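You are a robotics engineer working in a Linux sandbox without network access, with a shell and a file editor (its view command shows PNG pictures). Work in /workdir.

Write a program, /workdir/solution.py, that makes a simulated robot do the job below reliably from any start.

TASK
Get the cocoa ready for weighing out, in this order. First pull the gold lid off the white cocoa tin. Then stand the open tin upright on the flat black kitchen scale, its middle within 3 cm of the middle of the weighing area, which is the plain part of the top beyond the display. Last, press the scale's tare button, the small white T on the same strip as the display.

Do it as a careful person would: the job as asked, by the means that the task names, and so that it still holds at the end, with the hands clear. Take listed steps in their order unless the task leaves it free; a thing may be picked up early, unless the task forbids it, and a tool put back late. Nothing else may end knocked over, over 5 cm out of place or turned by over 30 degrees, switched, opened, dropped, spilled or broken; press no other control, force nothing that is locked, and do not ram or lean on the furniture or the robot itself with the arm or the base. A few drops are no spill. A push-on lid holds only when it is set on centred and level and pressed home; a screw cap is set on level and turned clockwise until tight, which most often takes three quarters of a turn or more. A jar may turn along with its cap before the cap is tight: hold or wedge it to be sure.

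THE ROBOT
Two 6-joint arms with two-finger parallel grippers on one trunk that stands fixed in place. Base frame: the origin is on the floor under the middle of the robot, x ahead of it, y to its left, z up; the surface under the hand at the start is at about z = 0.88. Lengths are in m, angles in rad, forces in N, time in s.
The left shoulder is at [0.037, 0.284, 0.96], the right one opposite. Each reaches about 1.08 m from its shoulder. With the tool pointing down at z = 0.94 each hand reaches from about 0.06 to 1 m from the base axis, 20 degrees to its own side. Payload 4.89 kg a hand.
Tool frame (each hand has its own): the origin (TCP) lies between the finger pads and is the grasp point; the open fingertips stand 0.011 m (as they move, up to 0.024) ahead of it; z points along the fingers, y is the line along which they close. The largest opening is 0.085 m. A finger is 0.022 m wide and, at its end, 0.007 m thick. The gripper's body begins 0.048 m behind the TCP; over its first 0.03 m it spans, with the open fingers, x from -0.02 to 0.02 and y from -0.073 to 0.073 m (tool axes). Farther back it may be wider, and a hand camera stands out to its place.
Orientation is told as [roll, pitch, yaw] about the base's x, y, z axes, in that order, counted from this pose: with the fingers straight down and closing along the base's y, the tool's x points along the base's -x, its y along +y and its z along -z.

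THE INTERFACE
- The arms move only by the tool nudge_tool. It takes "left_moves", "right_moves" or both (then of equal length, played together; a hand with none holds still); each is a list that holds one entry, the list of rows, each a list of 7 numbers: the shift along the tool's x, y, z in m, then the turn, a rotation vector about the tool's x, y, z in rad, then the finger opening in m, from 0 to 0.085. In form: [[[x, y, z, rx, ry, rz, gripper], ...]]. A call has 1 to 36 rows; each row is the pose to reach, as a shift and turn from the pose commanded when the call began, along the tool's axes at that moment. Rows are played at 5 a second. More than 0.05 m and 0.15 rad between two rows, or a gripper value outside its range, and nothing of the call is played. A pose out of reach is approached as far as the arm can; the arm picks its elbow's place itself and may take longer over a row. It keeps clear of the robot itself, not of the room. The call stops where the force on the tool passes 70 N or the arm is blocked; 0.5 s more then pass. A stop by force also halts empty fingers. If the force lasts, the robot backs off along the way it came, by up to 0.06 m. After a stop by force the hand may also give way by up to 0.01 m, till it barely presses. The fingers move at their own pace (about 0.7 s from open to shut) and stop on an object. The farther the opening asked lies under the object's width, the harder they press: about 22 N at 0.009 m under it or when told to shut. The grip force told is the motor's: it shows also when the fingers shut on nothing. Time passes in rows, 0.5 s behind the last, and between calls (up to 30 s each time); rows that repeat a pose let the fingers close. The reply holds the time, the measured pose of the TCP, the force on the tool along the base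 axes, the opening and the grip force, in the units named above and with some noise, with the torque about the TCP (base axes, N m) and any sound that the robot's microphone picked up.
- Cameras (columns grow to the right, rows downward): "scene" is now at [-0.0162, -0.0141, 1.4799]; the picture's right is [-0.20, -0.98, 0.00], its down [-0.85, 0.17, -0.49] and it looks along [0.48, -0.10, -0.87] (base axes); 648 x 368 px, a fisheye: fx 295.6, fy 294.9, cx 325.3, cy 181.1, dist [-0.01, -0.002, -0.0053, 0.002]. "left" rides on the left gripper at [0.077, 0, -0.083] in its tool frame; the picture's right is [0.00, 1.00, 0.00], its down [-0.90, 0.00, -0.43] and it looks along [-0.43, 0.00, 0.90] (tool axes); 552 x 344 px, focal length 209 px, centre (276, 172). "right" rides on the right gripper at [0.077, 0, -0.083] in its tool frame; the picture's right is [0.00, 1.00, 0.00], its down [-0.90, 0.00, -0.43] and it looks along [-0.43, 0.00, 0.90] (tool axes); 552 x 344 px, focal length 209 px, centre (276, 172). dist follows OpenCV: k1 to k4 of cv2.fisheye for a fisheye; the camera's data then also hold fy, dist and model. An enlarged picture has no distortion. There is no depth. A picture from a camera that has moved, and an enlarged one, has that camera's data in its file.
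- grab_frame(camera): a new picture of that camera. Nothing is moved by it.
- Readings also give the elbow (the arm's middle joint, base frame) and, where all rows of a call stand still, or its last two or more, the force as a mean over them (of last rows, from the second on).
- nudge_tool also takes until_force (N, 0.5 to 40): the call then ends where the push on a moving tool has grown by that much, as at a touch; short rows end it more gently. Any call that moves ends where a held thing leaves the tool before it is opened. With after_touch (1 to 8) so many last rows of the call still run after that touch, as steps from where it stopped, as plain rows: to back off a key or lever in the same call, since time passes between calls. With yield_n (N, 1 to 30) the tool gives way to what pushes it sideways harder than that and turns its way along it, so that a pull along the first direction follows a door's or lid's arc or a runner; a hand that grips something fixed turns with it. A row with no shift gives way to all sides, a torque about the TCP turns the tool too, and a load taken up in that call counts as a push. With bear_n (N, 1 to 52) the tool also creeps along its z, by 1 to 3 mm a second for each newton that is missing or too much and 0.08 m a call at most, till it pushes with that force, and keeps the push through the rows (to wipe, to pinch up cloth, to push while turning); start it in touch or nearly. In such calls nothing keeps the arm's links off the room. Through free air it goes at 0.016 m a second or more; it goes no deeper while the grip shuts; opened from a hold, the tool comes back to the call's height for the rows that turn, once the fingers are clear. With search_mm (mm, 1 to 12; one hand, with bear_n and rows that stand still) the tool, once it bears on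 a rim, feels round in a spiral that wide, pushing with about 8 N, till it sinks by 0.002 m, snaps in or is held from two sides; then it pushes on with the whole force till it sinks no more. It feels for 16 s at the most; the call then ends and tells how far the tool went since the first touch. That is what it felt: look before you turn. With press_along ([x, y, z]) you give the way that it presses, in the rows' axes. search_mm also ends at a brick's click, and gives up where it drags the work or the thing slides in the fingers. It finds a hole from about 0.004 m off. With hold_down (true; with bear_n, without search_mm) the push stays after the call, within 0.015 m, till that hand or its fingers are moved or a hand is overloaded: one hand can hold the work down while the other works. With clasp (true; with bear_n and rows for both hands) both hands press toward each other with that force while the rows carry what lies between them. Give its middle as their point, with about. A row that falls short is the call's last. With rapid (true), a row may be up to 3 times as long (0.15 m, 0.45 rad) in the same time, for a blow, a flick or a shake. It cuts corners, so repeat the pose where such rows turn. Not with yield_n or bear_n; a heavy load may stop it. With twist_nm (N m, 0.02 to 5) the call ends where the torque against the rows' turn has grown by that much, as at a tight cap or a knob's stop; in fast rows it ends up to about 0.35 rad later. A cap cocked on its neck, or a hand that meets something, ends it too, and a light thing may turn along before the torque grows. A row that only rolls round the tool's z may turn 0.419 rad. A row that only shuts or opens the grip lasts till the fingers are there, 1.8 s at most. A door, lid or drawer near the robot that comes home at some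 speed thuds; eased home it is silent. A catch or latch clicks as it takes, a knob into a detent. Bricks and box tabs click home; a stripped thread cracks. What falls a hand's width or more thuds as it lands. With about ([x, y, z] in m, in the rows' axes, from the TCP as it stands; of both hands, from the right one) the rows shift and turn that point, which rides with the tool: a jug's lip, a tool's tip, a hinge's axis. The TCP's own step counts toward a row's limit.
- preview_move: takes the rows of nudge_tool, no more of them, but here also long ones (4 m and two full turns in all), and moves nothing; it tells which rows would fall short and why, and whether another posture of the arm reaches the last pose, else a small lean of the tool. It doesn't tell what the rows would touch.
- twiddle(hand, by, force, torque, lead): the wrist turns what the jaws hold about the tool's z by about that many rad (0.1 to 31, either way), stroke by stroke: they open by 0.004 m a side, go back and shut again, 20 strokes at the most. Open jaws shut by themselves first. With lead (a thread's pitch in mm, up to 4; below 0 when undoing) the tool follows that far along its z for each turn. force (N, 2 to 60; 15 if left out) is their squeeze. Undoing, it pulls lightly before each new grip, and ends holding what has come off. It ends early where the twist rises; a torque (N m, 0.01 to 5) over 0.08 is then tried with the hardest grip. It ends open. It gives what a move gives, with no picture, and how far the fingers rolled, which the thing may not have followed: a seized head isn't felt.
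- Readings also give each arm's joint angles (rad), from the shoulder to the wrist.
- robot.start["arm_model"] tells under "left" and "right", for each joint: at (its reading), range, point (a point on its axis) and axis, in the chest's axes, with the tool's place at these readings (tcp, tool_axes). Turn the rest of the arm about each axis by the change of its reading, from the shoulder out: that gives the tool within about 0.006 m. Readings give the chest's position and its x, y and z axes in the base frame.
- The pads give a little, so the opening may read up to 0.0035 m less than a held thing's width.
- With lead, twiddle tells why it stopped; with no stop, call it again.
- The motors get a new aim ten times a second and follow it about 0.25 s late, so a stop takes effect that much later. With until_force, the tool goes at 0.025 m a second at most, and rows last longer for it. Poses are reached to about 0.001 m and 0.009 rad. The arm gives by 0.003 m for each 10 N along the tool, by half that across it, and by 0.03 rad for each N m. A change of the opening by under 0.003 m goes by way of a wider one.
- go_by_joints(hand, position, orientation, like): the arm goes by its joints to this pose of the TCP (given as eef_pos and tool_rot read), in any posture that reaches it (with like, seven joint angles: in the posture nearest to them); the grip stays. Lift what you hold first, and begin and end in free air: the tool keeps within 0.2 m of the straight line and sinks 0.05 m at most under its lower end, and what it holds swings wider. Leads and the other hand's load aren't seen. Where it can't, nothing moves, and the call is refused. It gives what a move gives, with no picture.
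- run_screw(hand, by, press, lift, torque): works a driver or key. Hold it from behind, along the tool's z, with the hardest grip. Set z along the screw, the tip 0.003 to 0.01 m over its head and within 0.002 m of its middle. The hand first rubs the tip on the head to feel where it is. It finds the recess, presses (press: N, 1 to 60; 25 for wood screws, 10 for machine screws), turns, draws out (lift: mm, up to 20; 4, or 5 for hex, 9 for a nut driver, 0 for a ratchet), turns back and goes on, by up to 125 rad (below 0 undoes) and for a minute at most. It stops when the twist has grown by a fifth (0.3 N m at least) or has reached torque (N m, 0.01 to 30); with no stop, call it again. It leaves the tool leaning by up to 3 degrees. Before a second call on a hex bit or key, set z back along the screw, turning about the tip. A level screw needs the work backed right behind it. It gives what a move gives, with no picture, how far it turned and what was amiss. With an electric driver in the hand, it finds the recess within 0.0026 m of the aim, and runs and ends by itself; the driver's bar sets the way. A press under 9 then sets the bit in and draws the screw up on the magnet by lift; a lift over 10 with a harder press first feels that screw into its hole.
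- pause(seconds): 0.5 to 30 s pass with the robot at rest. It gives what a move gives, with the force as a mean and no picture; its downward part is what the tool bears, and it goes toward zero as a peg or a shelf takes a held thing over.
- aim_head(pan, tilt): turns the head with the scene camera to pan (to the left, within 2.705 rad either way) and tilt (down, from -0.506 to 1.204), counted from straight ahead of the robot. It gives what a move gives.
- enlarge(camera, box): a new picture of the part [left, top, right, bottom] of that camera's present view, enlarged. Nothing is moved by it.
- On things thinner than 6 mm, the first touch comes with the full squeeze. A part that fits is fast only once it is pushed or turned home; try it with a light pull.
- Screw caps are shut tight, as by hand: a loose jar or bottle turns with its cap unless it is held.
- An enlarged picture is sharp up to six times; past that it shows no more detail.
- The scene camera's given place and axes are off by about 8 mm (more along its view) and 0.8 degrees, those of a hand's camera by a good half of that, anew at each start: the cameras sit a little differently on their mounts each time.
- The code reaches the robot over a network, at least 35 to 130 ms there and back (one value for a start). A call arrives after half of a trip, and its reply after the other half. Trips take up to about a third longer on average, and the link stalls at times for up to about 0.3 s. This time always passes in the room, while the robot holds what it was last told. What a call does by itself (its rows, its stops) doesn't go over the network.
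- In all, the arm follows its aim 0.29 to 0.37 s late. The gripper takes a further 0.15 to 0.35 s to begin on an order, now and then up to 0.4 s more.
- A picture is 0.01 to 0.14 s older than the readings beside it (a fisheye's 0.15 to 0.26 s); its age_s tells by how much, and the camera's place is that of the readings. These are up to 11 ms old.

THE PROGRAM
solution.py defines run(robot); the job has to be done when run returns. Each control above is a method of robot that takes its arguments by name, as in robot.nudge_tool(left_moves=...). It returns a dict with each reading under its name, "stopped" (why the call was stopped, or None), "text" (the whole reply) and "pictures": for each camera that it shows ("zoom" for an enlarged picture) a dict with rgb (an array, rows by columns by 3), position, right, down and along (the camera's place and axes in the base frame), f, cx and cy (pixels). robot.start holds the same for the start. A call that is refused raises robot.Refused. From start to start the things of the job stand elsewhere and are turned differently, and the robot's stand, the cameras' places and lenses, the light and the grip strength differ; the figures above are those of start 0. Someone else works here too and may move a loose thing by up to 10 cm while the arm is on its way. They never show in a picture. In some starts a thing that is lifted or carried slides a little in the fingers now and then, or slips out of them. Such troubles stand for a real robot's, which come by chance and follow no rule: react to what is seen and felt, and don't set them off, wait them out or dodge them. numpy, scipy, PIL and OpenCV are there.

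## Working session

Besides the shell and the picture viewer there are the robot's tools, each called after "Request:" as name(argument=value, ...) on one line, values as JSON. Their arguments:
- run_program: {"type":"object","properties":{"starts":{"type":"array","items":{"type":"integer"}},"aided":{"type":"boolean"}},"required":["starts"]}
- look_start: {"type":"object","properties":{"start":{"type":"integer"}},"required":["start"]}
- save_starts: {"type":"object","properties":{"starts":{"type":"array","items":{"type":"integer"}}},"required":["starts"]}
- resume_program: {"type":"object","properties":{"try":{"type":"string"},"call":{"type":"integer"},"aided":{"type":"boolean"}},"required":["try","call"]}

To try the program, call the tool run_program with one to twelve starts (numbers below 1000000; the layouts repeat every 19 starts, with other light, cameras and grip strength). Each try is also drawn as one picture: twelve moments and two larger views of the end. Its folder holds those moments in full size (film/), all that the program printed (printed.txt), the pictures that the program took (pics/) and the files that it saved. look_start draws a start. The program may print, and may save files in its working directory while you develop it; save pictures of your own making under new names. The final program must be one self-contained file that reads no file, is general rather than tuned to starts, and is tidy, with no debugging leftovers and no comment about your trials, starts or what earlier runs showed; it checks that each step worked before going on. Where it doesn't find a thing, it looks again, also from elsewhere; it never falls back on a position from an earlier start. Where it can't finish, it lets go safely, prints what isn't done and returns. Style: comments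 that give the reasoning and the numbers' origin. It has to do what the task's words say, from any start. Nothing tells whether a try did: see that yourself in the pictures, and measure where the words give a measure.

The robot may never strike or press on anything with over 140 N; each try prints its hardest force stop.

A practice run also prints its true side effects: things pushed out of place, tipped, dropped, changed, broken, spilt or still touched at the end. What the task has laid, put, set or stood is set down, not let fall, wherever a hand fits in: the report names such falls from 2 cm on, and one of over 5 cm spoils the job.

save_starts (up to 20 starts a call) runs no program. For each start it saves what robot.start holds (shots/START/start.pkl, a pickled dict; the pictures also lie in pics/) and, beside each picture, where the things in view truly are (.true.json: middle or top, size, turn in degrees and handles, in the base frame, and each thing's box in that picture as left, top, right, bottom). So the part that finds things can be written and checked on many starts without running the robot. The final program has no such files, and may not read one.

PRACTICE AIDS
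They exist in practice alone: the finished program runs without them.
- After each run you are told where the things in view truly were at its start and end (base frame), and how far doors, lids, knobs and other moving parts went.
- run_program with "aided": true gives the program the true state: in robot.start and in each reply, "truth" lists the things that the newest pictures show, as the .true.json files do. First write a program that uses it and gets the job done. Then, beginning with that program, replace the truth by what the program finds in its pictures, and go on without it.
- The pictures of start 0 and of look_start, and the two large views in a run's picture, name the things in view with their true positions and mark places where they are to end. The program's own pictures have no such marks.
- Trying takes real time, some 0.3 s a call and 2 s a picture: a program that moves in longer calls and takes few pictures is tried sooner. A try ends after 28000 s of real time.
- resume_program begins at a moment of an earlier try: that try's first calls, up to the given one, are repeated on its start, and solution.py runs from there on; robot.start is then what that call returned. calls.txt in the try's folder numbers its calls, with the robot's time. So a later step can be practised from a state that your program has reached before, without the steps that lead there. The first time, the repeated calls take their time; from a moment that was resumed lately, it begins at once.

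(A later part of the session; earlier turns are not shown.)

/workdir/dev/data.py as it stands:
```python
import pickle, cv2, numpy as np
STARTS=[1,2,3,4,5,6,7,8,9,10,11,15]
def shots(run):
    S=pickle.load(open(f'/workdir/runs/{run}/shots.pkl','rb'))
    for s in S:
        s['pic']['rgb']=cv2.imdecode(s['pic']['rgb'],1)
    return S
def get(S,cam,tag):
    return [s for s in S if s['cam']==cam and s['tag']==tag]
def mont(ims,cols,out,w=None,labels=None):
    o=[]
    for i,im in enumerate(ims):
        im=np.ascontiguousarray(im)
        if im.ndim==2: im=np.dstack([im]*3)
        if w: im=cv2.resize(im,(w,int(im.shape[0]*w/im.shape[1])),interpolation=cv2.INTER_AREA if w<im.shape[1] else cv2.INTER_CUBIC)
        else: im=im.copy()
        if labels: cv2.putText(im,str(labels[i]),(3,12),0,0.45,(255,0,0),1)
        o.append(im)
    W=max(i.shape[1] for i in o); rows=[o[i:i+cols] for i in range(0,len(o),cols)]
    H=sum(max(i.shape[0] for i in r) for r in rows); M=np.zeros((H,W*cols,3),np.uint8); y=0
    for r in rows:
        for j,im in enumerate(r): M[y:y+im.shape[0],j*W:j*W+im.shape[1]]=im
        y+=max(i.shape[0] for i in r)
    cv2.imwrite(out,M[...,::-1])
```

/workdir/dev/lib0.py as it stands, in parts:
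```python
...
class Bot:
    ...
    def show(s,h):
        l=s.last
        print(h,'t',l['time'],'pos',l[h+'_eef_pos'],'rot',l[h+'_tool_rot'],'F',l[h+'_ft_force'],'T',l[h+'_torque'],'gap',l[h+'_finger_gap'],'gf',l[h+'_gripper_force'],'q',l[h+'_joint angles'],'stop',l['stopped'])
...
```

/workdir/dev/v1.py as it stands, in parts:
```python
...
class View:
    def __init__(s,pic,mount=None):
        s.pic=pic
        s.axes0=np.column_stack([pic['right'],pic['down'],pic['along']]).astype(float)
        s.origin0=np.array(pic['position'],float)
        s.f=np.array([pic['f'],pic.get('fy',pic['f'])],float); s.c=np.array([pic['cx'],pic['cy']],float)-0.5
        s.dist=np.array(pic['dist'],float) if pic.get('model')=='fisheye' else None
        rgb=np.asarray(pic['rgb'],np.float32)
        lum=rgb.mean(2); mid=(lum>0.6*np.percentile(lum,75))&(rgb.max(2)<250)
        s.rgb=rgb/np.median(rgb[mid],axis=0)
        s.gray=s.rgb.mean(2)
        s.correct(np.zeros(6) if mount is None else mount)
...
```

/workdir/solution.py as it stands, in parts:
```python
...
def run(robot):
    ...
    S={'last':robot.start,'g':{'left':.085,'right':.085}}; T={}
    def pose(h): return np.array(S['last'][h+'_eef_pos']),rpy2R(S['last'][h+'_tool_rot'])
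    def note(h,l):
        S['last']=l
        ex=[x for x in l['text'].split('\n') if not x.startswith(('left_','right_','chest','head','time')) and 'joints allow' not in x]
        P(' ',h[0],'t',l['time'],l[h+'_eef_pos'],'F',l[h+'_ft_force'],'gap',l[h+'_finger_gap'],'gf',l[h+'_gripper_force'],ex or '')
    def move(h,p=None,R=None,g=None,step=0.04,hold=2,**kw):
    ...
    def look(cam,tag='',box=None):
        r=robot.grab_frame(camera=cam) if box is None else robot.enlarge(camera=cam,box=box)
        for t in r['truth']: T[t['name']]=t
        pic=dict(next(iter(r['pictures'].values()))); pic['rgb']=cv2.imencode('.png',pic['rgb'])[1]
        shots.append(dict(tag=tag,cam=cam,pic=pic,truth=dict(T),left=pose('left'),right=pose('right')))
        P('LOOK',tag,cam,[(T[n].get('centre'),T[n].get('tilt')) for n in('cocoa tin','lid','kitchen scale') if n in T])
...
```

```bash
cd /workdir && cat > dev/prog.py <<'EOF'
"""Get the cocoa ready for weighing out: lid off, tin on the scale, tare.

The left hand holds the tin from the side and carries it. The right hand looks
down on the work with its camera, pulls the lid and presses the button. Where
the things stand comes from the pictures alone; the constants are the sizes of
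the things and of the hands. Lengths are in m, angles in rad, forces in N.
"""
from collections import namedtuple

import cv2
import numpy as np
from scipy.ndimage import distance_transform_edt, gaussian_filter, label, map_coordinates
from scipy.optimize import least_squares
from scipy.spatial.transform import Rotation

COUNTER = 0.88                   # from the robot's description

# Measures of the tin, its lid and the scale.
TIN_RADIUS = 0.039
TIN_HEIGHT = 0.126
TIN_WEIGHT = 3.2                 # 325 g, as the scale tells
LID_HEIGHT = 0.018
LID_TOP = COUNTER + 0.129        # while it is on the tin
LID_RADIUS = 0.041               # of the gold that a camera sees
SCALE_TOP = COUNTER + 0.018
BUTTON_TOP = SCALE_TOP + 0.003
BUTTON_ASIDE = 0.055             # the T lies this far right of the display's middle
PAN_AHEAD = 0.104                # and the weighing area's middle this far beyond it

# The hands.
OPEN = 0.085
SHUT_TIP = 0.024                 # shut fingertips stand this far ahead of the TCP
TIN_GRIP = 0.06                  # the tin is held at half its height
SIDE_DIP = 0.14                  # fingers dip this much, which lifts the wrist off the counter
LID_GRIP = 0.004                 # TCP under the lid's top: the pads cover 15 mm of its skirt
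FINGERS_DOWN = np.diag([-1.0, 1.0, -1.0])   # tool axes at roll = pitch = yaw = 0

Scale = namedtuple("Scale", "pan button ahead loaded")


class Unfinished(Exception):
    """A step cannot be done."""


class Slipped(Unfinished):
    """What a hand held has left its fingers."""


def at(xy, z):
    return np.array([xy[0], xy[1], z])


def heading(angle):
    return np.array([np.cos(angle), np.sin(angle)])


def right_of(direction):
    return np.array([direction[1], -direction[0]])


def distance(a, b):
    return float(np.linalg.norm(np.asarray(a) - b))


def from_above(yaw):
    """Tool axes with the fingers down; the camera sits on the side opposite to yaw."""
    return Rotation.from_euler("z", yaw).as_matrix() @ FINGERS_DOWN


def from_side(bearing):
    """Tool axes with the fingers nearly level along bearing and the camera on top."""
    along = at(heading(bearing) * np.cos(SIDE_DIP), -np.sin(SIDE_DIP))
    across = at(right_of(heading(bearing)), 0.0)
    return np.column_stack([np.cross(across, along), across, along])


def grid(origin, ahead, forward, left, z):
    """Level points at these distances forward and to the left of origin."""
    f, l = np.meshgrid(forward, left, indexing="ij")
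    xy = origin + f[..., None] * ahead - l[..., None] * right_of(ahead)
    return np.dstack([xy, np.full(f.shape, z)])


# ---------------------------------------------------------------- seeing

class View:
    """A picture with its camera's geometry."""

    def __init__(self, picture, mount):
        self.told_origin = np.array(picture["position"], float)
        self.told_axes = np.column_stack([picture[key] for key in ("right", "down", "along")])
        self.focal = np.array([picture["f"], picture.get("fy", picture["f"])], float)
        self.centre = np.array([picture["cx"], picture["cy"]]) - 0.5
        self.fisheye = picture["dist"] if picture.get("model") == "fisheye" else None
        self.remount(mount)
        # Counter, wall and floor are grey and fill most of any picture, so the median
        # of the lit pixels gives the exposure and the colour cast. Grey becomes 1.
        rgb = np.asarray(picture["rgb"], np.float32)
        light = rgb.mean(axis=2)
        lit = light >= 0.6 * np.percentile(light, 75)
        self.rgb = rgb / np.maximum(np.median(rgb[lit], axis=0), 1.0)
        self.grey = self.rgb.mean(axis=2)

    def remount(self, mount):
        """Correct the camera's told place by a shift and a turn in its own axes."""
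        self.origin = self.told_origin + self.told_axes @ mount[:3]
        self.axes = self.told_axes @ Rotation.from_rotvec(mount[3:]).as_matrix()

    def _bend(self, angle):
        return angle * np.polyval([*self.fisheye[::-1], 1.0], angle ** 2)

    def pixels(self, points):
        local = (points - self.origin) @ self.axes
        side, depth = local[..., :2], local[..., 2:]
        if self.fisheye is None:
            return side / np.maximum(depth, 1e-3) * self.focal + self.centre
        off = np.linalg.norm(side, axis=-1, keepdims=True) + 1e-12
        return side / off * self._bend(np.arctan2(off, depth)) * self.focal + self.centre

    def on_level(self, pixels, z):
        """Where the rays through these pixels meet the height z."""
        side = (pixels - self.centre) / self.focal
        if self.fisheye is not None:
            bent = np.linalg.norm(side, axis=-1, keepdims=True) + 1e-12
            angle = bent
            for _ in range(6):
                angle = angle + bent - self._bend(angle)
            side = side / bent * np.tan(np.minimum(angle, 1.5))
        rays = np.column_stack([side, np.ones(len(side))]) @ self.axes.T
        return self.origin[:2] + rays[:, :2] * (z - self.origin[2]) / np.minimum(rays[:, 2:], -1e-3)

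    def sample(self, points, image=None):
        """Brightness at these places in the room; 0 outside the picture."""
        return read_off(self.grey if image is None else image, self.pixels(points))


def read_off(image, pixels):
    return map_coordinates(image, [pixels[..., 1], pixels[..., 0]], order=1)


def gold_outlines(view):
    """The outline of each gold patch, as up to 90 points between the pixels."""
    red, green, blue = cv2.split(cv2.GaussianBlur(view.rgb, (0, 0), 0.7))
    # Gold has little blue, and more green than orange or brown things have.
    gold = (green - blue > 0.42 * red) & (green > 0.62 * red) & (green < 1.08 * red) & (red > 0.3)
    gold = cv2.morphologyEx(gold.astype(np.uint8), cv2.MORPH_CLOSE, np.ones((5, 5), np.uint8))
    tint = 1 - blue / ((red + green) / 2 + 0.05)
    inward = np.arange(5, -3, -0.1)
    for contour in cv2.findContours(gold, cv2.RETR_EXTERNAL, cv2.CHAIN_APPROX_NONE)[0]:
        hull = cv2.convexHull(contour)[:, 0]      # bridges the white glare on the lid
        if cv2.contourArea(hull) < 120:
            continue
        loop = np.vstack([hull, hull[:1]])
        length = np.r_[0, np.cumsum(np.linalg.norm(np.diff(loop, axis=0), axis=1))]
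        marks = np.linspace(0, length[-1], 90, endpoint=False)
        points = np.column_stack([np.interp(marks, length, loop[:, k]) for k in (0, 1)])
        outward = points - points.mean(axis=0)
        outward /= np.linalg.norm(outward, axis=1, keepdims=True)
        # Coming from outside, the edge is where a third of the gold's tint is reached.
        tinted = read_off(tint, points[:, None] + inward[:, None] * outward[:, None]) > 0.27
        edges = points + outward * inward[tinted.argmax(axis=1), None]
        inside = ((edges > 2) & (edges < np.array(gold.shape[::-1]) - 3)).all(axis=1)
        clear = tinted.any(axis=1) & ~tinted[:, 0] & inside
        if clear.sum() >= 45:
            yield edges[clear]


def lid_misfit(view, outline, middle, top):
    """By how many mm each outline ray misses grazing a lid that stands at middle."""
    upper = view.on_level(outline, top - 0.001)   # its edges are rounded by 1 mm
    run = view.on_level(outline, top - LID_HEIGHT + 0.001) - upper
    share = np.clip(((middle - upper) * run).sum(1) / ((run * run).sum(1) + 1e-12), 0, 1)
    return 1000 * (np.linalg.norm(upper + share[:, None] * run - middle, axis=1) - LID_RADIUS)


def find_lid(view, top=LID_TOP):
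    """Middle and outline of the gold patch that has the lid's size and shape, or None."""
    best, most = None, 49                         # over half of the 90 points must fit
    for outline in gold_outlines(view):
        fit = least_squares(lambda xy: lid_misfit(view, outline, xy, top),
                            view.on_level(outline, top).mean(axis=0), loss="soft_l1")
        # A camera that is 15 mm off along its view misjudges the radius by up to 4 mm.
        fitting = int((np.abs(fit.fun) < 4).sum())
        if fitting > most:
            best, most = (fit.x, outline), fitting
    return best


def fit_mount(sightings, middle, middle_known):
    """How a hand camera really sits, from (view, lid outline) pairs.

    Returns the mount, the lid's middle and the worst view's typical misfit in mm.
    """
    # The spreads follow the robot's description: about 5 mm, more along the view, and 0.4 degrees.
    spread = np.r_[0.003, 0.003, 0.007, 0.006, 0.006, 0.006, [1e-4 if middle_known else 1.0] * 2]
    guess = np.r_[np.zeros(6), middle]

    def misfits(x):
        for view, _ in sightings:
            view.remount(x[:6])
        return [lid_misfit(view, outline, x[6:], LID_TOP) for view, outline in sightings]

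    x = least_squares(lambda x: np.concatenate(misfits(x) + [(x - guess) / spread]),
                      guess, loss="soft_l1", x_scale=0.001).x
    return x[:6], x[6:], max(np.median(np.abs(m)) for m in misfits(x))


def find_scale(view):
    """The scale, known by its pale display with a white T beside it on black, or None."""
    step = 0.002
    corner = np.array([0.25, -0.6])               # the plan covers all that the hands reach
    plan = view.sample(grid(corner, heading(0), np.arange(0, 0.8, step),
                            np.arange(0, 1.2, step), SCALE_TOP))
    # The black top has 0.3 of the counter's brightness and the display 0.8 to 1.1.
    for level in (0.62, 0.5, 0.75):
        pale = (plan > level).astype(np.uint8)
        for contour in cv2.findContours(pale, cv2.RETR_LIST, cv2.CHAIN_APPROX_SIMPLE)[0]:
            (column, row), sides, degrees = cv2.minAreaRect(contour)
            # The display measures 61 by 24 mm.
            if not (0.05 < max(sides) * step < 0.075 and 0.017 < min(sides) * step < 0.034):
                continue
            display = corner + step * np.array([row, column])
            across = heading(np.radians((0 if sides[0] > sides[1] else 90) - degrees))
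            for ahead in (across, -across):
                scale = read_scale(view, display, ahead)
                if scale:
                    return scale
    return None


def read_scale(view, display, ahead):
    """The scale that has its display here and its weighing area toward ahead, or None."""
    def patch(forward, left, z=SCALE_TOP):
        return grid(display, ahead, np.arange(*forward, 0.0005), np.arange(*left, 0.0005), z)

    face = view.sample(patch((-0.007, 0.007), (-0.0275, 0.0275)))
    plate = np.median(view.sample(patch((0.02, 0.055), (-0.07, 0.07))))
    places = patch((-0.012, 0.012), (-BUTTON_ASIDE - 0.012, -BUTTON_ASIDE + 0.012), BUTTON_TOP)
    key = view.sample(places)
    pale, black = np.percentile(face, 80), np.median(key)
    if pale < 2 * max(plate, black) or key.max() - black < 0.3 * pale:
        return None
    white = np.maximum(key - (key.max() + black) / 2, 0)
    button = (places[..., :2] * white[..., None]).sum(axis=(0, 1)) / white.sum()
    ahead = -right_of(button - display) / distance(button, display)
    # "0 g" is 30 mm wide; the tin's three digits make that 50 mm.
    darkest = face.min(axis=0)
    ink = np.flatnonzero(darkest <= (pale + darkest.min()) / 2)
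    return Scale(display + PAN_AHEAD * ahead, button, ahead, np.ptp(ink) * 0.0005 > 0.04)


def tin_scores(view, middles, foot, blur):
    """For each middle, the share of an upright tin's outline that lies on edges."""
    smooth = cv2.GaussianBlur(np.log(view.grey + 0.15), (0, 0), blur)
    slopes = np.gradient(smooth)[::-1]
    toward = view.origin[:2] - middles
    facing = np.arctan2(toward[:, 1:], toward[:, :1])
    half = np.arccos(np.minimum(TIN_RADIUS / np.linalg.norm(toward, axis=1, keepdims=True), 1))
    wall = np.linspace(foot, foot + TIN_HEIGHT, 13)
    curves = [(facing + np.linspace(0, 2 * np.pi, 41), foot + TIN_HEIGHT),   # the rim
              (facing + half * np.linspace(-1, 1, 17), foot),                # the foot's near side
              (facing + half + 0 * wall, wall), (facing - half + 0 * wall, wall)]
    hits = []
    for angle, z in curves:
        pixels = view.pixels(np.dstack([middles[:, :1] + TIN_RADIUS * np.cos(angle),
                                        middles[:, 1:] + TIN_RADIUS * np.sin(angle),
                                        z + 0 * angle]))
        run = np.diff(pixels, axis=1)
        run /= np.linalg.norm(run, axis=-1, keepdims=True) + 1e-9
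        du, dv = (read_off(slope, (pixels[:, 1:] + pixels[:, :-1]) / 2) for slope in slopes)
        across = np.abs(du * run[..., 1] - dv * run[..., 0])
        along = np.abs(du * run[..., 0] + dv * run[..., 1])
        # An edge counts if it runs the outline's way; a step of 8 % counts in full.
        hits.append(np.clip((across - 2 * along) * blur / 0.03, 0, 1))
    return np.hstack(hits).mean(axis=1)


def find_open_tin(view, near):
    """Middle and foot height of the open tin upright on the counter or the scale, or None."""
    def best(around, reach, step, foot, blur):
        offsets = np.arange(-reach, reach + step / 2, step)
        middles = grid(around, heading(0), offsets, offsets, 0)[..., :2].reshape(-1, 2)
        scores = tin_scores(view, middles, foot, blur)
        return scores.max(), middles[scores.argmax()], foot

    found = []
    for foot in (COUNTER, SCALE_TOP):
        _, rough, _ = best(near, 0.12, 0.003, foot, 1.5)    # a thing may be moved by 0.1 m
        found.append(best(rough, 0.004, 0.0005, foot, 1.0))
    score, middle, foot = max(found, key=lambda entry: entry[0])
    return (middle, foot) if score > 0.55 else None         # clutter reaches about half


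def free_spots(view, tin, ahead):
    """Bare places on the counter to the right of the held tin, the best first."""
    step = 0.004
    forward, left = np.arange(-0.1, 0.3, step), np.arange(-0.36, -0.04, step)
    places = grid(tin, ahead, forward, left, COUNTER)
    plan = view.sample(places, cv2.GaussianBlur(view.grey, (0, 0), 1.5))
    # Bare counter is even grey once its speckle is blurred; things and its edge are not.
    slope = np.hypot(*np.gradient(gaussian_filter(plan, 0.8)))
    bare = (slope < 0.022) & (plan > 0.6)
    regions, _ = label(bare)
    # The floor is bare too, but the counter is what lies next to the tin on its far side.
    beside = (np.linalg.norm(places[..., :2] - tin, axis=-1) < 0.13) & (places[..., 0] > tin[0])
    counter = regions == np.bincount(regions[beside & bare], minlength=1).argmax()
    room = distance_transform_edt(np.pad(counter & bare, 1))[1:-1, 1:-1] * step
    # Both grippers are 0.073 wide to each side, so the lid goes aside and a little ahead.
    room[(forward[:, None] < 0.04) | (left > -0.13)] = 0
    # The lid and the fingers' way off it need 0.08; beyond that, the nearer the better.
    merit = np.minimum(room, 0.08) - 0.15 * np.linalg.norm(places[..., :2] - tin, axis=-1)
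    spots = []
    while room.max() > LID_RADIUS and len(spots) < 3:
        spot = places[room > LID_RADIUS][merit[room > LID_RADIUS].argmax(), :2]
        spots.append(spot)
        room[np.linalg.norm(places[..., :2] - spot, axis=-1) < 0.05] = 0
    return spots


# ---------------------------------------------------------------- moving

class Hand:
    """One arm with its gripper and camera, moved to poses in the base frame."""

    def __init__(self, robot, side):
        self.robot, self.side = robot, side
        self.opening = OPEN
        self.mount = np.zeros(6)
        self.read(robot.start)

    def read(self, reply):
        self.position = np.array(reply[self.side + "_eef_pos"])
        self.axes = (Rotation.from_euler("xyz", reply[self.side + "_tool_rot"]).as_matrix()
                     @ FINGERS_DOWN)
        self.gap = reply[self.side + "_finger_gap"]
        self.upward_force = reply[self.side + "_ft_force"][2]

    @property
    def xy(self):
        return self.position[:2]

    @property
    def holding(self):
        return self.opening == 0 and self.gap > 0.06        # tin and lid are both wider

    def look(self):
        return View(self.robot.grab_frame(camera=self.side)["pictures"][self.side], self.mount)

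    def _play(self, position, axes, step, rest, **options):
        """One straight move and rest rows of standing still; tells why it stopped, if it did."""
        shift = self.axes.T @ (position - self.position)
        turn = Rotation.from_matrix(self.axes.T @ axes).as_rotvec()
        count = max(np.linalg.norm(shift) / step, np.linalg.norm(turn) / 0.13)   # limit: 0.15 a row
        count = int(np.clip(np.ceil(count), 1, 36 - rest))
        rows = [[*(np.r_[shift, turn] * min(k / count, 1)).tolist(), self.opening]
                for k in range(1, count + rest + 1)]
        reply = self.robot.nudge_tool(**{self.side + "_moves": [rows]}, **options)
        self.read(reply)
        if reply["stopped"] and "left the tool" in reply["stopped"]:
            raise Slipped(f"the {self.side} hand lost what it held")
        return reply["stopped"]

    def move(self, position, axes=None, step=0.04, within=0.01):
        """Go through free air. With within=None a pose just out of reach will do."""
        axes = self.axes if axes is None else axes
        for _ in range(3):
            # The arm lags by 0.35 s and swings a little: three rows of rest let it settle.
            stopped = self._play(position, axes, step, 3)
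            if stopped:
                raise Unfinished(f"the {self.side} arm was stopped ({stopped})")
            if within is None or distance(self.position, position) <= within:
                return
        if distance(self.position, position) > 0.01:
            raise Unfinished(f"the {self.side} arm does not reach {np.round(position, 2)}")

    def feel(self, position, force, step=0.004):
        """Go slowly toward position; tells whether a touch of this force ended the way."""
        return bool(self._play(position, self.axes, step, 2, until_force=force))

    def rise(self, z, step=0.04):
        self.move(at(self.xy, z), step=step)

    def grip(self, opening):
        self.opening = opening
        self._play(self.position, self.axes, 1.0, 1)

    def load(self):
        """The downward force on the tool, as a mean over a second."""
        self.read(self.robot.pause(seconds=1.0))
        return -self.upward_force


# ---------------------------------------------------------------- the job

class Job:
    def __init__(self, robot):
        self.robot = robot
        self.left, self.right = Hand(robot, "left"), Hand(robot, "right")
        self.bearing = 0.0       # along which the left hand comes at the tin
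        self.tin = None          # where the tin was last seen or held
        self.foot = COUNTER      # and the height that it stood on
        self.scale = None        # the scale as last seen
        self.empty_load = 0.0    # what the left hand reads while it bears nothing
        self.to_do = ["pull the lid off", "stand the tin on the scale", "press the tare button"]

    def do(self):
        self.clear_the_view()
        self.hold_closed_tin()
        self.pull_lid()
        self.to_do.pop(0)
        self.stand_tin_on_scale()
        self.to_do.pop(0)
        self.press_tare()
        self.to_do.pop(0)

    # ------------------------------------------------------------ looking for things

    def clear_the_view(self):
        """Take both hands aside and turn the left one level, high above the counter."""
        self.right.move(np.array([0.5, -0.3, 1.17]), from_above(0))
        self.left.move(np.array([0.5, 0.36, 1.2]), from_above(0))
        self.scale = find_scale(self.look_from_head(0.0, 0.8))
        # Level fingers need the posture with the wrist flipped, which rows cannot change to.
        turn = Rotation.from_matrix(from_side(-0.1) @ FINGERS_DOWN).as_euler("xyz")
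        self.left.read(self.robot.go_by_joints(
            hand="left", position=[0.56, 0.36, 1.13], orientation=turn.tolist(),
            like=[-0.2, -0.2, 0.0, 2.1, 0.2, -1.2, 0.0]))

    def look_from_head(self, pan, tilt):
        self.robot.aim_head(pan=pan, tilt=tilt)
        self.robot.pause(seconds=0.5)             # the fisheye's picture is up to 0.26 s old
        return View(self.robot.grab_frame(camera="scene")["pictures"]["scene"], np.zeros(6))

    def search(self, find, name):
        """Look over the counter from the head and then from the right hand till find succeeds."""
        for pan, tilt in ((0.0, 0.8), (-0.5, 0.9), (0.5, 0.9)):
            found = find(self.look_from_head(pan, tilt))
            if found:
                return found
        self.right.rise(1.2)
        for xy in ((0.5, -0.3), (0.5, -0.1), (0.65, -0.1), (0.55, 0.05), (0.65, -0.3)):
            self.right.move(at(xy, 1.22), from_above(0), within=None)
            found = find(self.right.look())
            if found:
                return found
        raise Unfinished(f"the {name} is nowhere to be seen")

    def aim_at(self, tin):
        """Choose the left hand's way to the tin.

        The forearm comes from the robot's left side. The wrist bends 0.35 back from
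        its line, within the range that keeps the elbow off the trunk and the counter.
        """
        self.tin = tin
        forearm = np.arctan2(tin[1] - 0.42, tin[0] - 0.06)
        self.bearing = float(np.clip(forearm + 0.35, -0.75, -0.33))

    def watch_tin(self):
        """Hover beyond the tin, the camera looking back at it and at the left hand."""
        self.right.move(at(self.tin + 0.04 * heading(self.bearing), LID_TOP + 0.12),
                        from_above(self.bearing + np.pi), within=None)

    def measure_tin(self):
        """Find the tin to a millimetre or two, and with it how the right camera sits.

        The open fingers clear the tin by only 3.5 mm a side, less than the camera's
        error. That error turns with the hand while the lid stays, so views from three
        sides tell them apart. A fourth view shows whether the tin kept still.
        """
        for _ in range(4):
            self.aim_at(self.search(find_lid, "gold lid")[0])
            sightings = []
            for share, offset, height in ((0.0, 0.06, 0.18), (0.5, -0.02, 0.09), (1.0, 0.06, 0.08)):
                yaw = share * (self.bearing + np.pi)
                self.right.move(at(self.tin + offset * heading(yaw), LID_TOP + height),
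                                from_above(yaw), within=None)
                view = self.right.look()
                lid = find_lid(view)
                if not lid:
                    break
                self.aim_at(lid[0])
                sightings.append((view, lid[1]))
            else:
                self.right.mount, middle, misfit = fit_mount(sightings, self.tin, False)
                self.aim_at(middle)
                self.watch_tin()
                lid = find_lid(self.right.look())
                if misfit < 1.2 and lid and distance(lid[0], middle) < 0.003:
                    return
                self.right.mount = np.zeros(6)
            self.right.rise(1.2)
            self.right.move(np.array([0.5, -0.3, 1.2]), from_above(0))
        raise Unfinished("the tin's place could not be measured")

    def watch_scale(self):
        """Find the scale from its right, where neither the tin nor the left hand hides it."""
        for attempt in range(4):
            if self.scale is None or attempt == 2:
                self.scale = self.search(find_scale, "scale")
            pan = self.scale.pan
            offset = (-0.1, -0.24) if attempt % 2 == 0 else (-0.16, -0.17)
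            # At this height the fingertips pass 0.08 above a tin on the scale.
            self.right.move(at(pan + offset, 1.12), from_above(0), within=None)
            if self.see_scale() and distance(self.scale.pan, pan) < 0.05:
                return
        raise Unfinished("the scale could not be seen from close by")

    def see_scale(self):
        scale = find_scale(self.right.look())
        self.scale = scale or self.scale
        return scale is not None

    def scale_is_at(self, pan):
        """Look again, from elsewhere if need be, and tell whether the scale has stayed."""
        if not self.see_scale():
            self.watch_scale()
        return distance(self.scale.pan, pan) < 0.008

    # ------------------------------------------------------------ taking hold of the tin

    def stand_off(self):
        """Bring the left hand behind the tin, high enough to pass over it."""
        self.left.move(at(self.tin - 0.11 * heading(self.bearing), self.foot + 0.19),
                       from_side(self.bearing))

    def reach_round_tin(self, tin_stays):
        """Lower the left hand, slide it round the tin and shut it; tells whether it holds."""
        ahead, height = heading(self.bearing), self.foot + TIN_GRIP
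        behind = at(self.tin - 0.08 * ahead, height)        # fingertips 0.03 short of the wall
        self.left.move(behind, from_side(self.bearing), within=0.0012)
        if tin_stays():
            # 2 N at this height would tip the tin, so any touch ends the way.
            touched = self.left.feel(at(self.tin, height), 1.8, step=0.015)
            if not touched and tin_stays():
                self.empty_load = self.left.load()
                self.left.grip(0.0)
                if abs(self.left.gap - 2 * TIN_RADIUS) < 0.005:
                    return True
                self.left.grip(OPEN)
            self.left.move(behind, step=0.015)
        self.left.rise(self.foot + 0.19)
        return False

    def hold_closed_tin(self):
        """Grip the tin where it stands, checking at each stage that nobody has moved it."""
        def tin_stays():
            lid = find_lid(self.right.look())
            return lid is not None and distance(lid[0], self.tin) < 0.003

        self.measure_tin()
        for _ in range(6):
            self.stand_off()
            if tin_stays():
                # The tin's place is known now, so it also shows how the left camera sits.
                view = self.left.look()
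                lid = find_lid(view)
                if lid:
                    self.left.mount = fit_mount([(view, lid[1])], self.tin, True)[0]
                if self.reach_round_tin(tin_stays):
                    return
            self.follow_closed_tin()
        raise Unfinished("the tin could not be gripped")

    def follow_closed_tin(self):
        """Take up the tin's new place: roughly from here, then exactly from above it."""
        for _ in range(2):
            lid = find_lid(self.right.look())
            if not lid:
                self.left.move(np.array([0.45, 0.36, 1.13]), from_side(-0.2))
                self.measure_tin()
                return
            self.aim_at(lid[0])
            self.stand_off()
            self.watch_tin()

    def hold_open_tin(self):
        """Grip the open tin anew, guided by the left camera."""
        for attempt in range(5):
            self.stand_off()
            found = find_open_tin(self.left.look(), self.tin)
            if not found:
                self.bearing = float(np.clip(self.bearing + 0.15 * (-1) ** attempt, -0.75, -0.2))
                continue
            # The camera's correction holds best from the very stand-off it was made at.
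            squarely = distance(found[0], self.tin) < 0.006 and found[1] == self.foot
            self.tin, self.foot = found
            if squarely and self.reach_round_tin(lambda: True):
                return
        raise Unfinished("the open tin was not found upright")

    def let_go_of_tin(self):
        """Open, draw the fingers straight back and rise clear."""
        self.tin = self.left.xy
        self.left.grip(OPEN)
        self.left.move(self.left.position - at(0.1 * heading(self.bearing), 0), step=0.015)
        self.left.rise(self.foot + 0.19)

    # ------------------------------------------------------------ the lid

    def pull_lid(self):
        """Pull the lid off while the left hand holds the tin down, and lay it on the counter."""
        ahead = heading(self.bearing)
        # The shut fingers have centred the tin across; along them the camera's measure holds.
        self.tin = self.left.xy + ahead * ((self.tin - self.left.xy) @ ahead)
        spots = self.find_room_for_lid()
        lid = self.tin
        for _ in range(4):
            try:
                self.grip_lid(lid)
                self.right.rise(LID_TOP + 0.026, step=0.003)    # the skirt clears the rim by 12 mm
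                if self.right.holding:
                    self.lay_down_lid(lid, spots)
            except Slipped as slip:
                print(f"Looking for the lid: {slip}.")
            self.right.grip(OPEN)
            self.right.rise(LID_TOP + 0.12)
            self.watch_tin()
            seen = find_lid(self.right.look())
            if not seen or distance(seen[0], self.tin) > TIN_RADIUS:
                return
            lid = seen[0] if distance(seen[0], self.tin) > 0.004 else self.tin
        raise Unfinished("the lid does not come off")

    def find_room_for_lid(self):
        ahead = heading(self.bearing)
        for forward, aside in ((0.09, 0.14), (0.03, 0.2)):
            self.right.move(at(self.tin + forward * ahead + aside * right_of(ahead), 1.2),
                            from_above(self.bearing + np.pi), within=None)
            spots = free_spots(self.right.look(), self.tin, ahead)
            if spots:
                return spots
        raise Unfinished("there is no bare place for the lid")

    def grip_lid(self, lid):
        """Shut the right hand on the lid's skirt.

        The skirt is as wide as the open fingers, so they cannot come down over its
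        middle. They come down where the chord is 15 mm shorter and slide in sideways.
        """
        height = LID_TOP - LID_GRIP
        # The skirt has sixteen flats, and its corners wedge even in open fingers.
        # If the gap tells of corners, half a flat's turn brings flats under the pads.
        for bearing in (self.bearing, self.bearing - np.pi / 16):
            entry = lid + 0.036 * heading(bearing)
            if self.right.holding:
                self.right.grip(OPEN)
                self.right.move(at(self.right.xy + 0.028 * self.right.axes[:2, 0], height), step=0.01)
                self.right.move(at(entry, height), from_above(bearing + np.pi), within=0.0012)
            else:
                self.right.move(at(entry, LID_TOP + 0.025), from_above(bearing + np.pi), within=0.0012)
                if self.right.feel(at(entry, height), 5, step=0.01):
                    return
            # The pads are 22 mm wide, so 8 mm off the middle they still cover the widest place.
            self.right.feel(at(lid + 0.008 * heading(bearing), height), 12, step=0.01)
            self.right.grip(0.0)
            if self.right.gap < 0.0847:
                return

    def lay_down_lid(self, lid, spots):
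        offset = self.right.xy - lid
        resting = COUNTER + LID_HEIGHT - LID_GRIP
        for spot in spots:
            self.right.move(at(spot + offset, self.right.position[2]), step=0.03)
            self.right.move(at(spot + offset, resting + 0.025), step=0.03)
            touched = self.right.feel(at(spot + offset, resting - 0.008), 3)
            # A touch well above the counter is some thing, and none at all is beyond its edge.
            if touched and self.right.position[2] < resting + 0.012:
                self.slide_off_lid()
                return
            self.right.rise(resting + 0.08)
        raise Unfinished("the lid found no place to lie")

    def slide_off_lid(self):
        """Leave the lid as it was entered, sideways, and feel that it has stayed behind."""
        height = self.right.position[2]
        for _ in range(3):
            self.right.grip(OPEN)
            self.right.move(at(self.right.xy + 0.04 * self.right.axes[:2, 0], height + 0.002), step=0.01)
            self.right.rise(height + 0.025, step=0.015)
            self.right.grip(0.07)
            if self.right.gap < 0.075:
                return
            self.right.feel(at(self.right.xy, height - 0.005), 3)
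        raise Unfinished("the lid sticks in the fingers")

    # ------------------------------------------------------------ the scale

    def stand_tin_on_scale(self):
        self.watch_scale()
        for _ in range(5):
            if not self.left.holding:
                self.hold_open_tin()
            try:
                self.carry_tin()
            except Slipped as slip:
                print(f"Looking for the tin: {slip}.")
            self.let_go_of_tin()
            if self.tin_stands_right():
                return
        raise Unfinished("the tin does not stand in the middle of the weighing area")

    def carry_tin(self):
        """Carry the tin to the weighing area and lower it till the scale bears it."""
        resting = SCALE_TOP + TIN_GRIP
        height = resting + 0.02                   # clears the scale even if the tin slides a little
        self.left.rise(height, step=0.01)
        self.check_tin_is_borne()
        # The last stretch comes from the robot's side, over the display: things stand close
        # on the scale's other sides. This bearing keeps the wrist in front of them.
        self.bearing = -0.35
        if self.foot == COUNTER:
            self.left.move(at(self.scale.pan - (0.2, 0), height), from_side(self.bearing), step=0.02)
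            self.check_tin_is_borne()
            self.scale_is_at(self.scale.pan)
        for _ in range(4):
            pan = self.scale.pan
            if self.left.feel(at(pan, height), 3, step=0.02):
                height += 0.012                   # it hangs lower than thought and met an edge
                self.left.rise(height, step=0.01)
            elif self.scale_is_at(pan):
                self.foot = SCALE_TOP
                # The full weight has to go over to the scale before the fingers open.
                if self.left.feel(at(pan, resting - 0.012), TIN_WEIGHT + 0.8, step=0.003):
                    return
                self.left.rise(height, step=0.01)
        raise Unfinished("the tin could not be set down on the scale")

    def check_tin_is_borne(self):
        if self.left.load() - self.empty_load < TIN_WEIGHT / 2 or not self.left.holding:
            raise Slipped("the left hand does not bear the tin's weight")

    def tin_stands_right(self):
        """Whether the open tin is seen upright on the weighing area, and the scale feels it."""
        self.watch_scale()
        found = find_open_tin(self.right.look(), self.tin)
        if not found:
            return False
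        self.tin, self.foot = found
        # 3 cm are allowed, of which 1 cm is kept for the camera's error.
        return self.scale.loaded and distance(self.tin, self.scale.pan) < 0.02

    def press_tare(self):
        """Press the T with the shut fingertips till the display shows zero under the tin."""
        self.left.move(self.left.position + at((-0.12, 0.14), 0))
        self.right.grip(0.0)
        for _ in range(4):
            # Square to the scale, the gripper's flat side faces the tin, 0.04 away from it.
            ahead = self.scale.ahead
            square = from_above(float(np.clip(np.arctan2(ahead[1], ahead[0]), -1.2, 1.2)))
            self.right.move(at(self.scale.button - 0.02 * ahead + 0.03 * right_of(ahead), 1.05),
                            square, within=None)
            if not self.scale_is_at(self.scale.pan):
                continue
            self.right.move(at(self.scale.button, 0.99), square)
            if not self.scale_is_at(self.scale.pan):
                self.right.rise(1.05)
                continue
            touching = BUTTON_TOP + SHUT_TIP
            self.right.move(at(self.scale.button, touching + 0.012), square, within=0.002)
            # The button gives way by 2 mm at a few newtons; 6 N take it to its stop.
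            self.right.feel(at(self.scale.button, touching - 0.012), 6, step=0.003)
            self.right.rise(0.99)
            zeroed = self.see_scale() and not self.scale.loaded
            self.right.move(at(self.right.xy - 0.02 * ahead + 0.03 * right_of(ahead), 1.05), within=None)
            if zeroed:
                self.right.grip(OPEN)
                self.watch_scale()
                found = find_open_tin(self.right.look(), self.tin)
                if found and distance(found[0], self.scale.pan) < 0.03:
                    return
                raise Unfinished("the tin is no longer seen on the weighing area")
        raise Unfinished("the display does not go to zero")

    # ------------------------------------------------------------ giving up

    def let_go(self):
        """Set down whatever is still held, and take the hands away."""
        for hand in (self.right, self.left):
            try:
                if hand is self.left and hand.holding:
                    if hand.load() - self.empty_load > TIN_WEIGHT / 2:
                        hand.feel(at(hand.xy, COUNTER + TIN_GRIP - 0.005), TIN_WEIGHT + 0.8)
                    self.let_go_of_tin()
                elif hand.holding:
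                    if hand.feel(at(hand.xy, COUNTER + 0.008), 3, step=0.01):
                        self.slide_off_lid()
                if hand.position[2] < 1.05:
                    hand.rise(1.07)
            except (Unfinished, self.robot.Refused) as trouble:
                print(f"The {hand.side} hand stays where it is: {trouble}.")


def run(robot):
    job = Job(robot)
    try:
        job.do()
    except (Unfinished, robot.Refused) as trouble:
        job.let_go()
        print(f"Not done: {', '.join(job.to_do)}. Reason: {trouble}.")
    else:
        print("Done: the open tin stands on the scale, and the scale is tared.")
EOF
cat > dev/wrap.py <<'EOF'


# ---- development logging (not part of the final program)
import pickle as _pk, traceback as _tb, sys as _sys
_run = run
class _Proxy:
    def __init__(s, r): s._r = r; s.start = r.start; s.Refused = r.Refused; s.n = 0; s.shots = []
    def __getattr__(s, name):
        def call(**kw):
            st = [f.name for f in _tb.extract_stack()[:-1] if f.name not in ('_play', 'run', 'do', '<module>', 'call')][-3:]
            s.n += 1
            l = getattr(s._r, name)(**kw)
            if name == 'grab_frame':
                pic = dict(l['pictures'][kw['camera']]); pic['rgb'] = cv2.imencode('.png', pic['rgb'])[1]
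                s.shots.append(dict(cam=kw['camera'], tag='/'.join(st), n=s.n, pic=pic, truth={t['name']: t for t in l.get('truth', [])}))
                _L(s.n, 'LOOK', len(s.shots) - 1, kw['camera'], '/'.join(st), [(t['name'][:5], t.get('centre'), t.get('tilt')) for t in l.get('truth', []) if t['name'] in ('cocoa tin', 'lid', 'kitchen scale')] or '')
            elif name in ('nudge_tool', 'go_by_joints', 'pause'):
                h = 'right' if 'right_moves' in kw else 'left'
                ex = [x[:60] for x in l['text'].split('\n') if not x.startswith(('left_', 'right_', 'chest', 'head', 'time')) and 'joints allow' not in x]
                _L(s.n, h[0], l['time'], '/'.join(st), l[h + '_eef_pos'], 'F', l[h + '_ft_force'], 'gap', l[h + '_finger_gap'], l[h + '_gripper_force'], ex or '')
            return l
        return call
def _L(*a): print(*a, file=_log, flush=True)
def _spy(name, show):
    f = globals()[name]
    def g(*a, **k):
        r = f(*a, **k); _L('    ', name, None if r is None else show(r)); return r
    globals()[name] = g
_r4 = lambda x: np.round(x, 4).tolist()
_spy('find_lid', lambda r: (_r4(r[0]), len(r[1])))
_spy('fit_mount', lambda r: [_r4(x) for x in r])
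_spy('find_scale', lambda r: [_r4(x) for x in r[:3]] + [bool(r[3])])
_spy('find_open_tin', lambda r: [_r4(x) for x in r])
_spy('free_spots', lambda r: [_r4(x) for x in r])
def run(robot):
    global _log
    _log = open('log.txt', 'w'); p = _Proxy(robot)
    try: _run(p)
    finally: _pk.dump(p.shots, open('shots.pkl', 'wb'))
EOF
cat dev/prog.py dev/wrap.py > solution.py
cd dev && cat > t6.py <<'EOF'
from data import *; from prog import *
import pickle
ims=[]
for k in STARTS:
    S=shots(f'008_start{k}'); t=S[0]['truth']; tr=np.array(t['lid']['centre'][:2]); pan=np.array(t['kitchen scale pan']['top'][:2])
    v=View(S[1]['pic'],np.zeros(6)); l=find_lid(v); sc=find_scale(View(S[0]['pic'],np.zeros(6)))
    sg=[]
    for s in get(S,'right','cal'):
        v=View(s['pic'],np.zeros(6)); r=find_lid(v); sg.append((v,r[1]))
    m,mid,mis=fit_mount(sg,r[0],False)
    w=[round(distance(find_lid(View(get(S,'right',tag)[0]['pic'],m))[0],mid)*1000,1) for tag in('watch','staged','pre','around','held')]
    az=float(np.clip(np.arctan2(tr[1]-.42,tr[0]-.06)+.35,-.75,-.33))
    v=View(get(S,'right','held')[0]['pic'],m); sp=free_spots(v,mid,heading(az))
    im=v.rgb*120; im=np.clip(im,0,255).astype(np.uint8)
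    for i,p in enumerate(sp): cv2.circle(im,tuple(int(x) for x in v.pixels(at(p,.88))),25-8*i,(255,0,0),1)
    ims.append(im)
    print(k,'scene %.0f %.0f'%(distance(l[0],tr)*1000,distance(sc.pan,pan)*1000),'cal %.1f %.2f'%(distance(mid,tr)*1000,mis),w,[ (lambda r:(round(distance(r.pan,pan)*1000),bool(r.loaded)))(find_scale(View(s['pic'],m))) for tag in('carry','over','placed','pressed') for s in get(S,'right',tag)])
mont(ims,4,'/tmp/a.png',400,STARTS)
EOF
time python t6.py
```

```text
1 scene 18 18 cal 1.5 0.24 [1.1, 0.7, 0.8, 0.8, 0.4] [(7, False), (8, False), (4, True), (5, False)]
2 scene 6 7 cal 1.4 0.25 [2.1, 1.8, 2.0, 1.2, 1.1] [(11, False), (11, False), (4, True), (4, False)]Traceback (most recent call last):
  File "/workdir/dev/t6.py", line 11, in <module>
    w=[round(distance(find_lid(View(get(S,'right',tag)[0]['pic'],m))[0],mid)*1000,1) for tag in('watch','staged','pre','around','held')]
                      ~~~~~~~~~~~~~~~~~~~~~~~~~~~~~~~~~~~~~~~~~~~~~~^^^
TypeError: 'NoneType' object is not subscriptable

real	0m2.541s
user	0m2.276s
sys	0m0.250s
```

View /tmp/a.png

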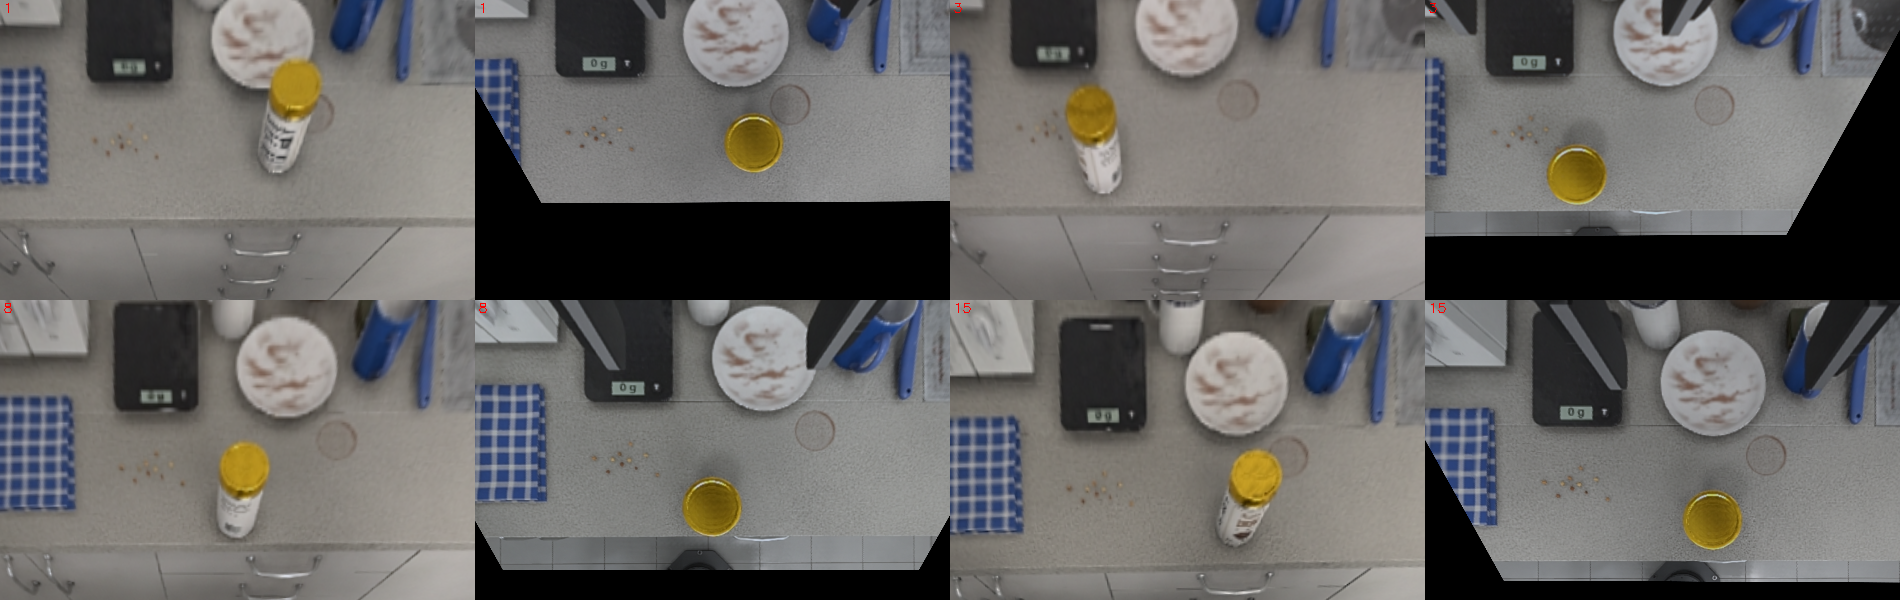

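```bash
cd /workdir/dev && cat > t7.py <<'EOF'
from data import *; from prog import *
ims=[];lab=[]
for k in (3,8,7,9,2,6):
    S=shots(f'008_start{k}')
    for tag in('watch','around'):
        s=get(S,'right',tag)[0]; v=View(s['pic'],np.zeros(6))
        u,w=v.pixels(np.array(s['truth']['lid']['centre'])).astype(int)
        red,green,blue=cv2.split(cv2.GaussianBlur(v.rgb,(0,0),0.7))
        gold=(green-blue>0.42*red)&(green>0.62*red)&(green<1.08*red)&(red>0.3)
        a=np.clip(v.rgb*110,0,255).astype(np.uint8); b=a.copy(); b[gold]=(0,0,255)
        for o in gold_outlines(v):
            for p in o: b[int(round(p[1])),int(round(p[0]))]=(255,0,0)
        ims+=[x[w-50:w+50,u-50:u+50] for x in(a,b)]; lab+=[k,tag]
mont(ims,8,'/tmp/a.png',200,lab)
EOF
python t7.py
```

```text
(no output)
```

View /tmp/a.png

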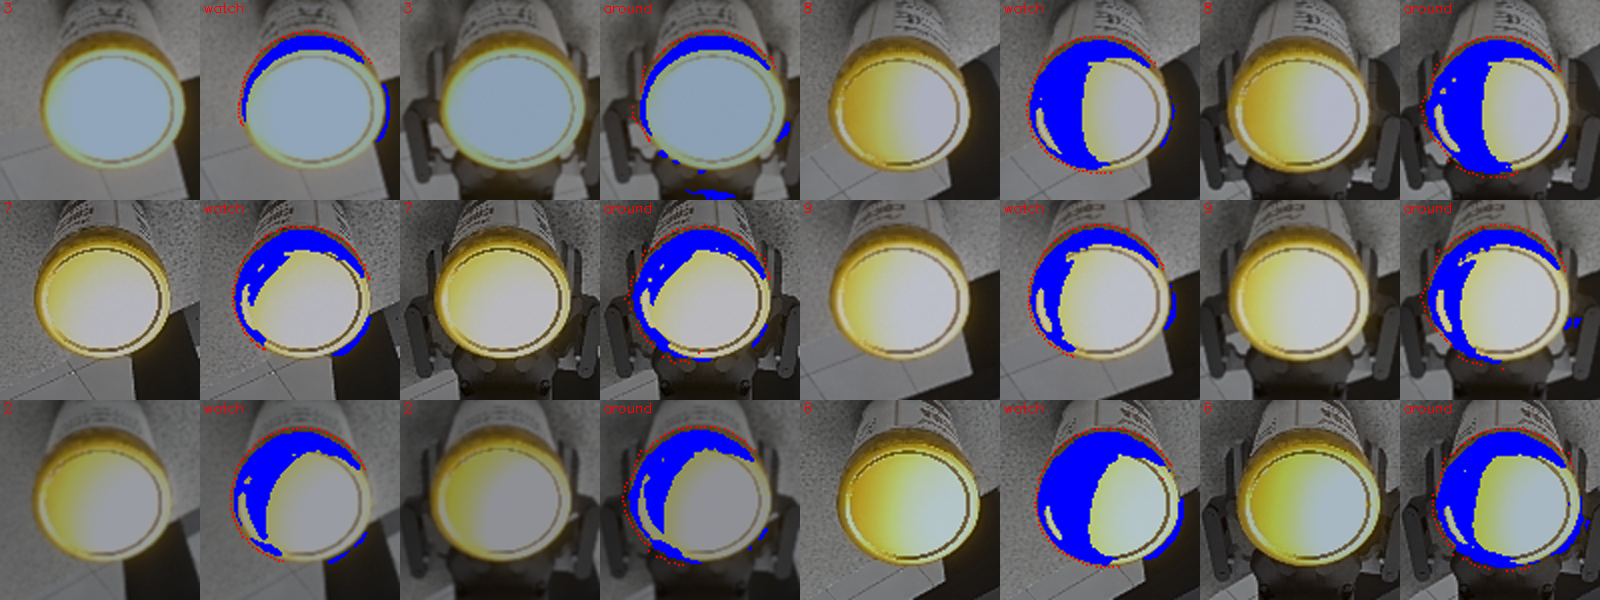

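```bash
cd /workdir/dev && python - <<'EOF'
s=open('prog.py').read()
a=s.index('def gold_outlines'); b=s.index('def lid_misfit')
s=s[:a]+'''def gold_outlines(view):
    """The outline of each gold patch, as up to 90 points between the pixels."""
    red, green, blue = cv2.split(cv2.GaussianBlur(view.rgb, (0, 0), 0.7))
    # Gold has little blue, and more green than orange or brown things have. The 0.5
    # keeps the faint glow on dark things beside the lid from counting as tinted.
    tint = ((red + green) / 2 - blue) / ((red + green) / 2 + 0.5)
    gold = (tint > 0.3) & (green > 0.62 * red) & (green < 1.08 * red)
    # A lamp can burn the lid's top out to white, so patches are tried with that part too.
    for mask, strength in ((gold, tint), (gold | view.burnt, np.maximum(tint, 0.5 * view.burnt))):
        mask = cv2.morphologyEx(mask.astype(np.uint8), cv2.MORPH_CLOSE, np.ones((5, 5), np.uint8))
        for contour in cv2.findContours(mask, cv2.RETR_EXTERNAL, cv2.CHAIN_APPROX_NONE)[0]:
            hull = cv2.convexHull(contour)[:, 0]
            if cv2.contourArea(hull) > 120 and gold[contour[:, 0, 1], contour[:, 0, 0]].mean() > 0.2:
                outline = outer_edge(hull, strength)
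                if len(outline) >= 45:
                    yield outline


def outer_edge(hull, tint):
    """Along a hull, the points where a third of the gold's tint is reached from outside."""
    loop = np.vstack([hull, hull[:1]])
    length = np.r_[0, np.cumsum(np.linalg.norm(np.diff(loop, axis=0), axis=1))]
    marks = np.linspace(0, length[-1], 90, endpoint=False)
    points = np.column_stack([np.interp(marks, length, loop[:, k]) for k in (0, 1)])
    outward = points - points.mean(axis=0)
    outward /= np.linalg.norm(outward, axis=1, keepdims=True)
    inward = np.arange(5, -3, -0.1)
    tinted = read_off(tint, points[:, None] + inward[:, None] * outward[:, None]) > 0.21
    edges = points + outward * inward[tinted.argmax(axis=1), None]
    inside = ((edges > 2) & (edges < np.array(tint.shape[::-1]) - 3)).all(axis=1)
    return edges[tinted.any(axis=1) & ~tinted[:, 0] & inside]


'''+s[b:]
s=s.replace('''        self.grey = self.rgb.mean(axis=2)
''','''        self.grey = self.rgb.mean(axis=2)
        self.burnt = rgb[..., :2].min(axis=2) > 235
''')
s=s.replace('''        """Hover beyond the tin, the camera looking back at it and at the left hand."""
        self.right.move(at(self.tin + 0.04 * heading(self.bearing), LID_TOP + 0.12),''','''        """Hover with the camera nearly straight over the lid and room for the left hand below."""
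        self.right.move(at(self.tin - 0.045 * heading(self.bearing), LID_TOP + 0.17),''')
s=s.replace("self.right.rise(LID_TOP + 0.12)","self.right.rise(LID_TOP + 0.17)")
open('prog.py','w').write(s)
EOF
python t6.py
```

```text
1 scene 17 18 cal 2.8 0.28 [3.6, 3.4, 3.7, 3.7, 4.0] [(19, False), (17, False), (9, True), (5, False)]
2 scene 6 7 cal 2.2 0.32 [4.7, 4.6, 4.9, 4.8, 4.3] [(20, False), (20, False), (8, True), (5, False)]
3 scene 8 11 cal 1.9 0.50 [3.5, 3.3, 3.2, 3.2, 1.3] [(16, False), (16, False), (6, True), (6, False)]
4 scene 4 8 cal 1.9 0.24 [3.1, 2.8, 3.0, 2.8, 3.6] [(14, False), (14, False), (7, True), (4, False)]
5 scene 11 22 cal 0.9 0.23 [3.5, 3.4, 3.4, 4.1, 4.0] [(14, False), (14, False), (4, True), (3, False)]
6 scene 16 18 cal 1.1 0.22 [3.6, 3.5, 3.4, 3.9, 3.2] []
7 scene 24 31 cal 2.3 0.23 [3.9, 3.8, 3.8, 4.2, 4.9] [(18, False), (18, False), (8, True), (5, False)]
8 scene 18 25 cal 1.9 0.38 [3.7, 3.8, 3.6, 3.4, 1.8] []
9 scene 3 11 cal 1.6 0.27 [3.4, 3.3, 3.3, 3.2, 2.2] [(16, False), (15, False), (7, True), (4, False)]
10 scene 35 36 cal 2.3 0.22 [3.0, 2.6, 2.9, 3.4, 2.8] [(15, False), (16, False), (7, True), (5, False)]
11 scene 6 7 cal 1.8 0.29 [3.7, 4.6, 4.5, 4.9, 5.0] [(20, False), (20, False), (7, True), (4, False)]
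15 scene 7 14 cal 0.4 0.30 [3.8, 3.8, 3.5, 3.9, 4.3] [(14, False), (14, False), (4, True), (3, False)]
```

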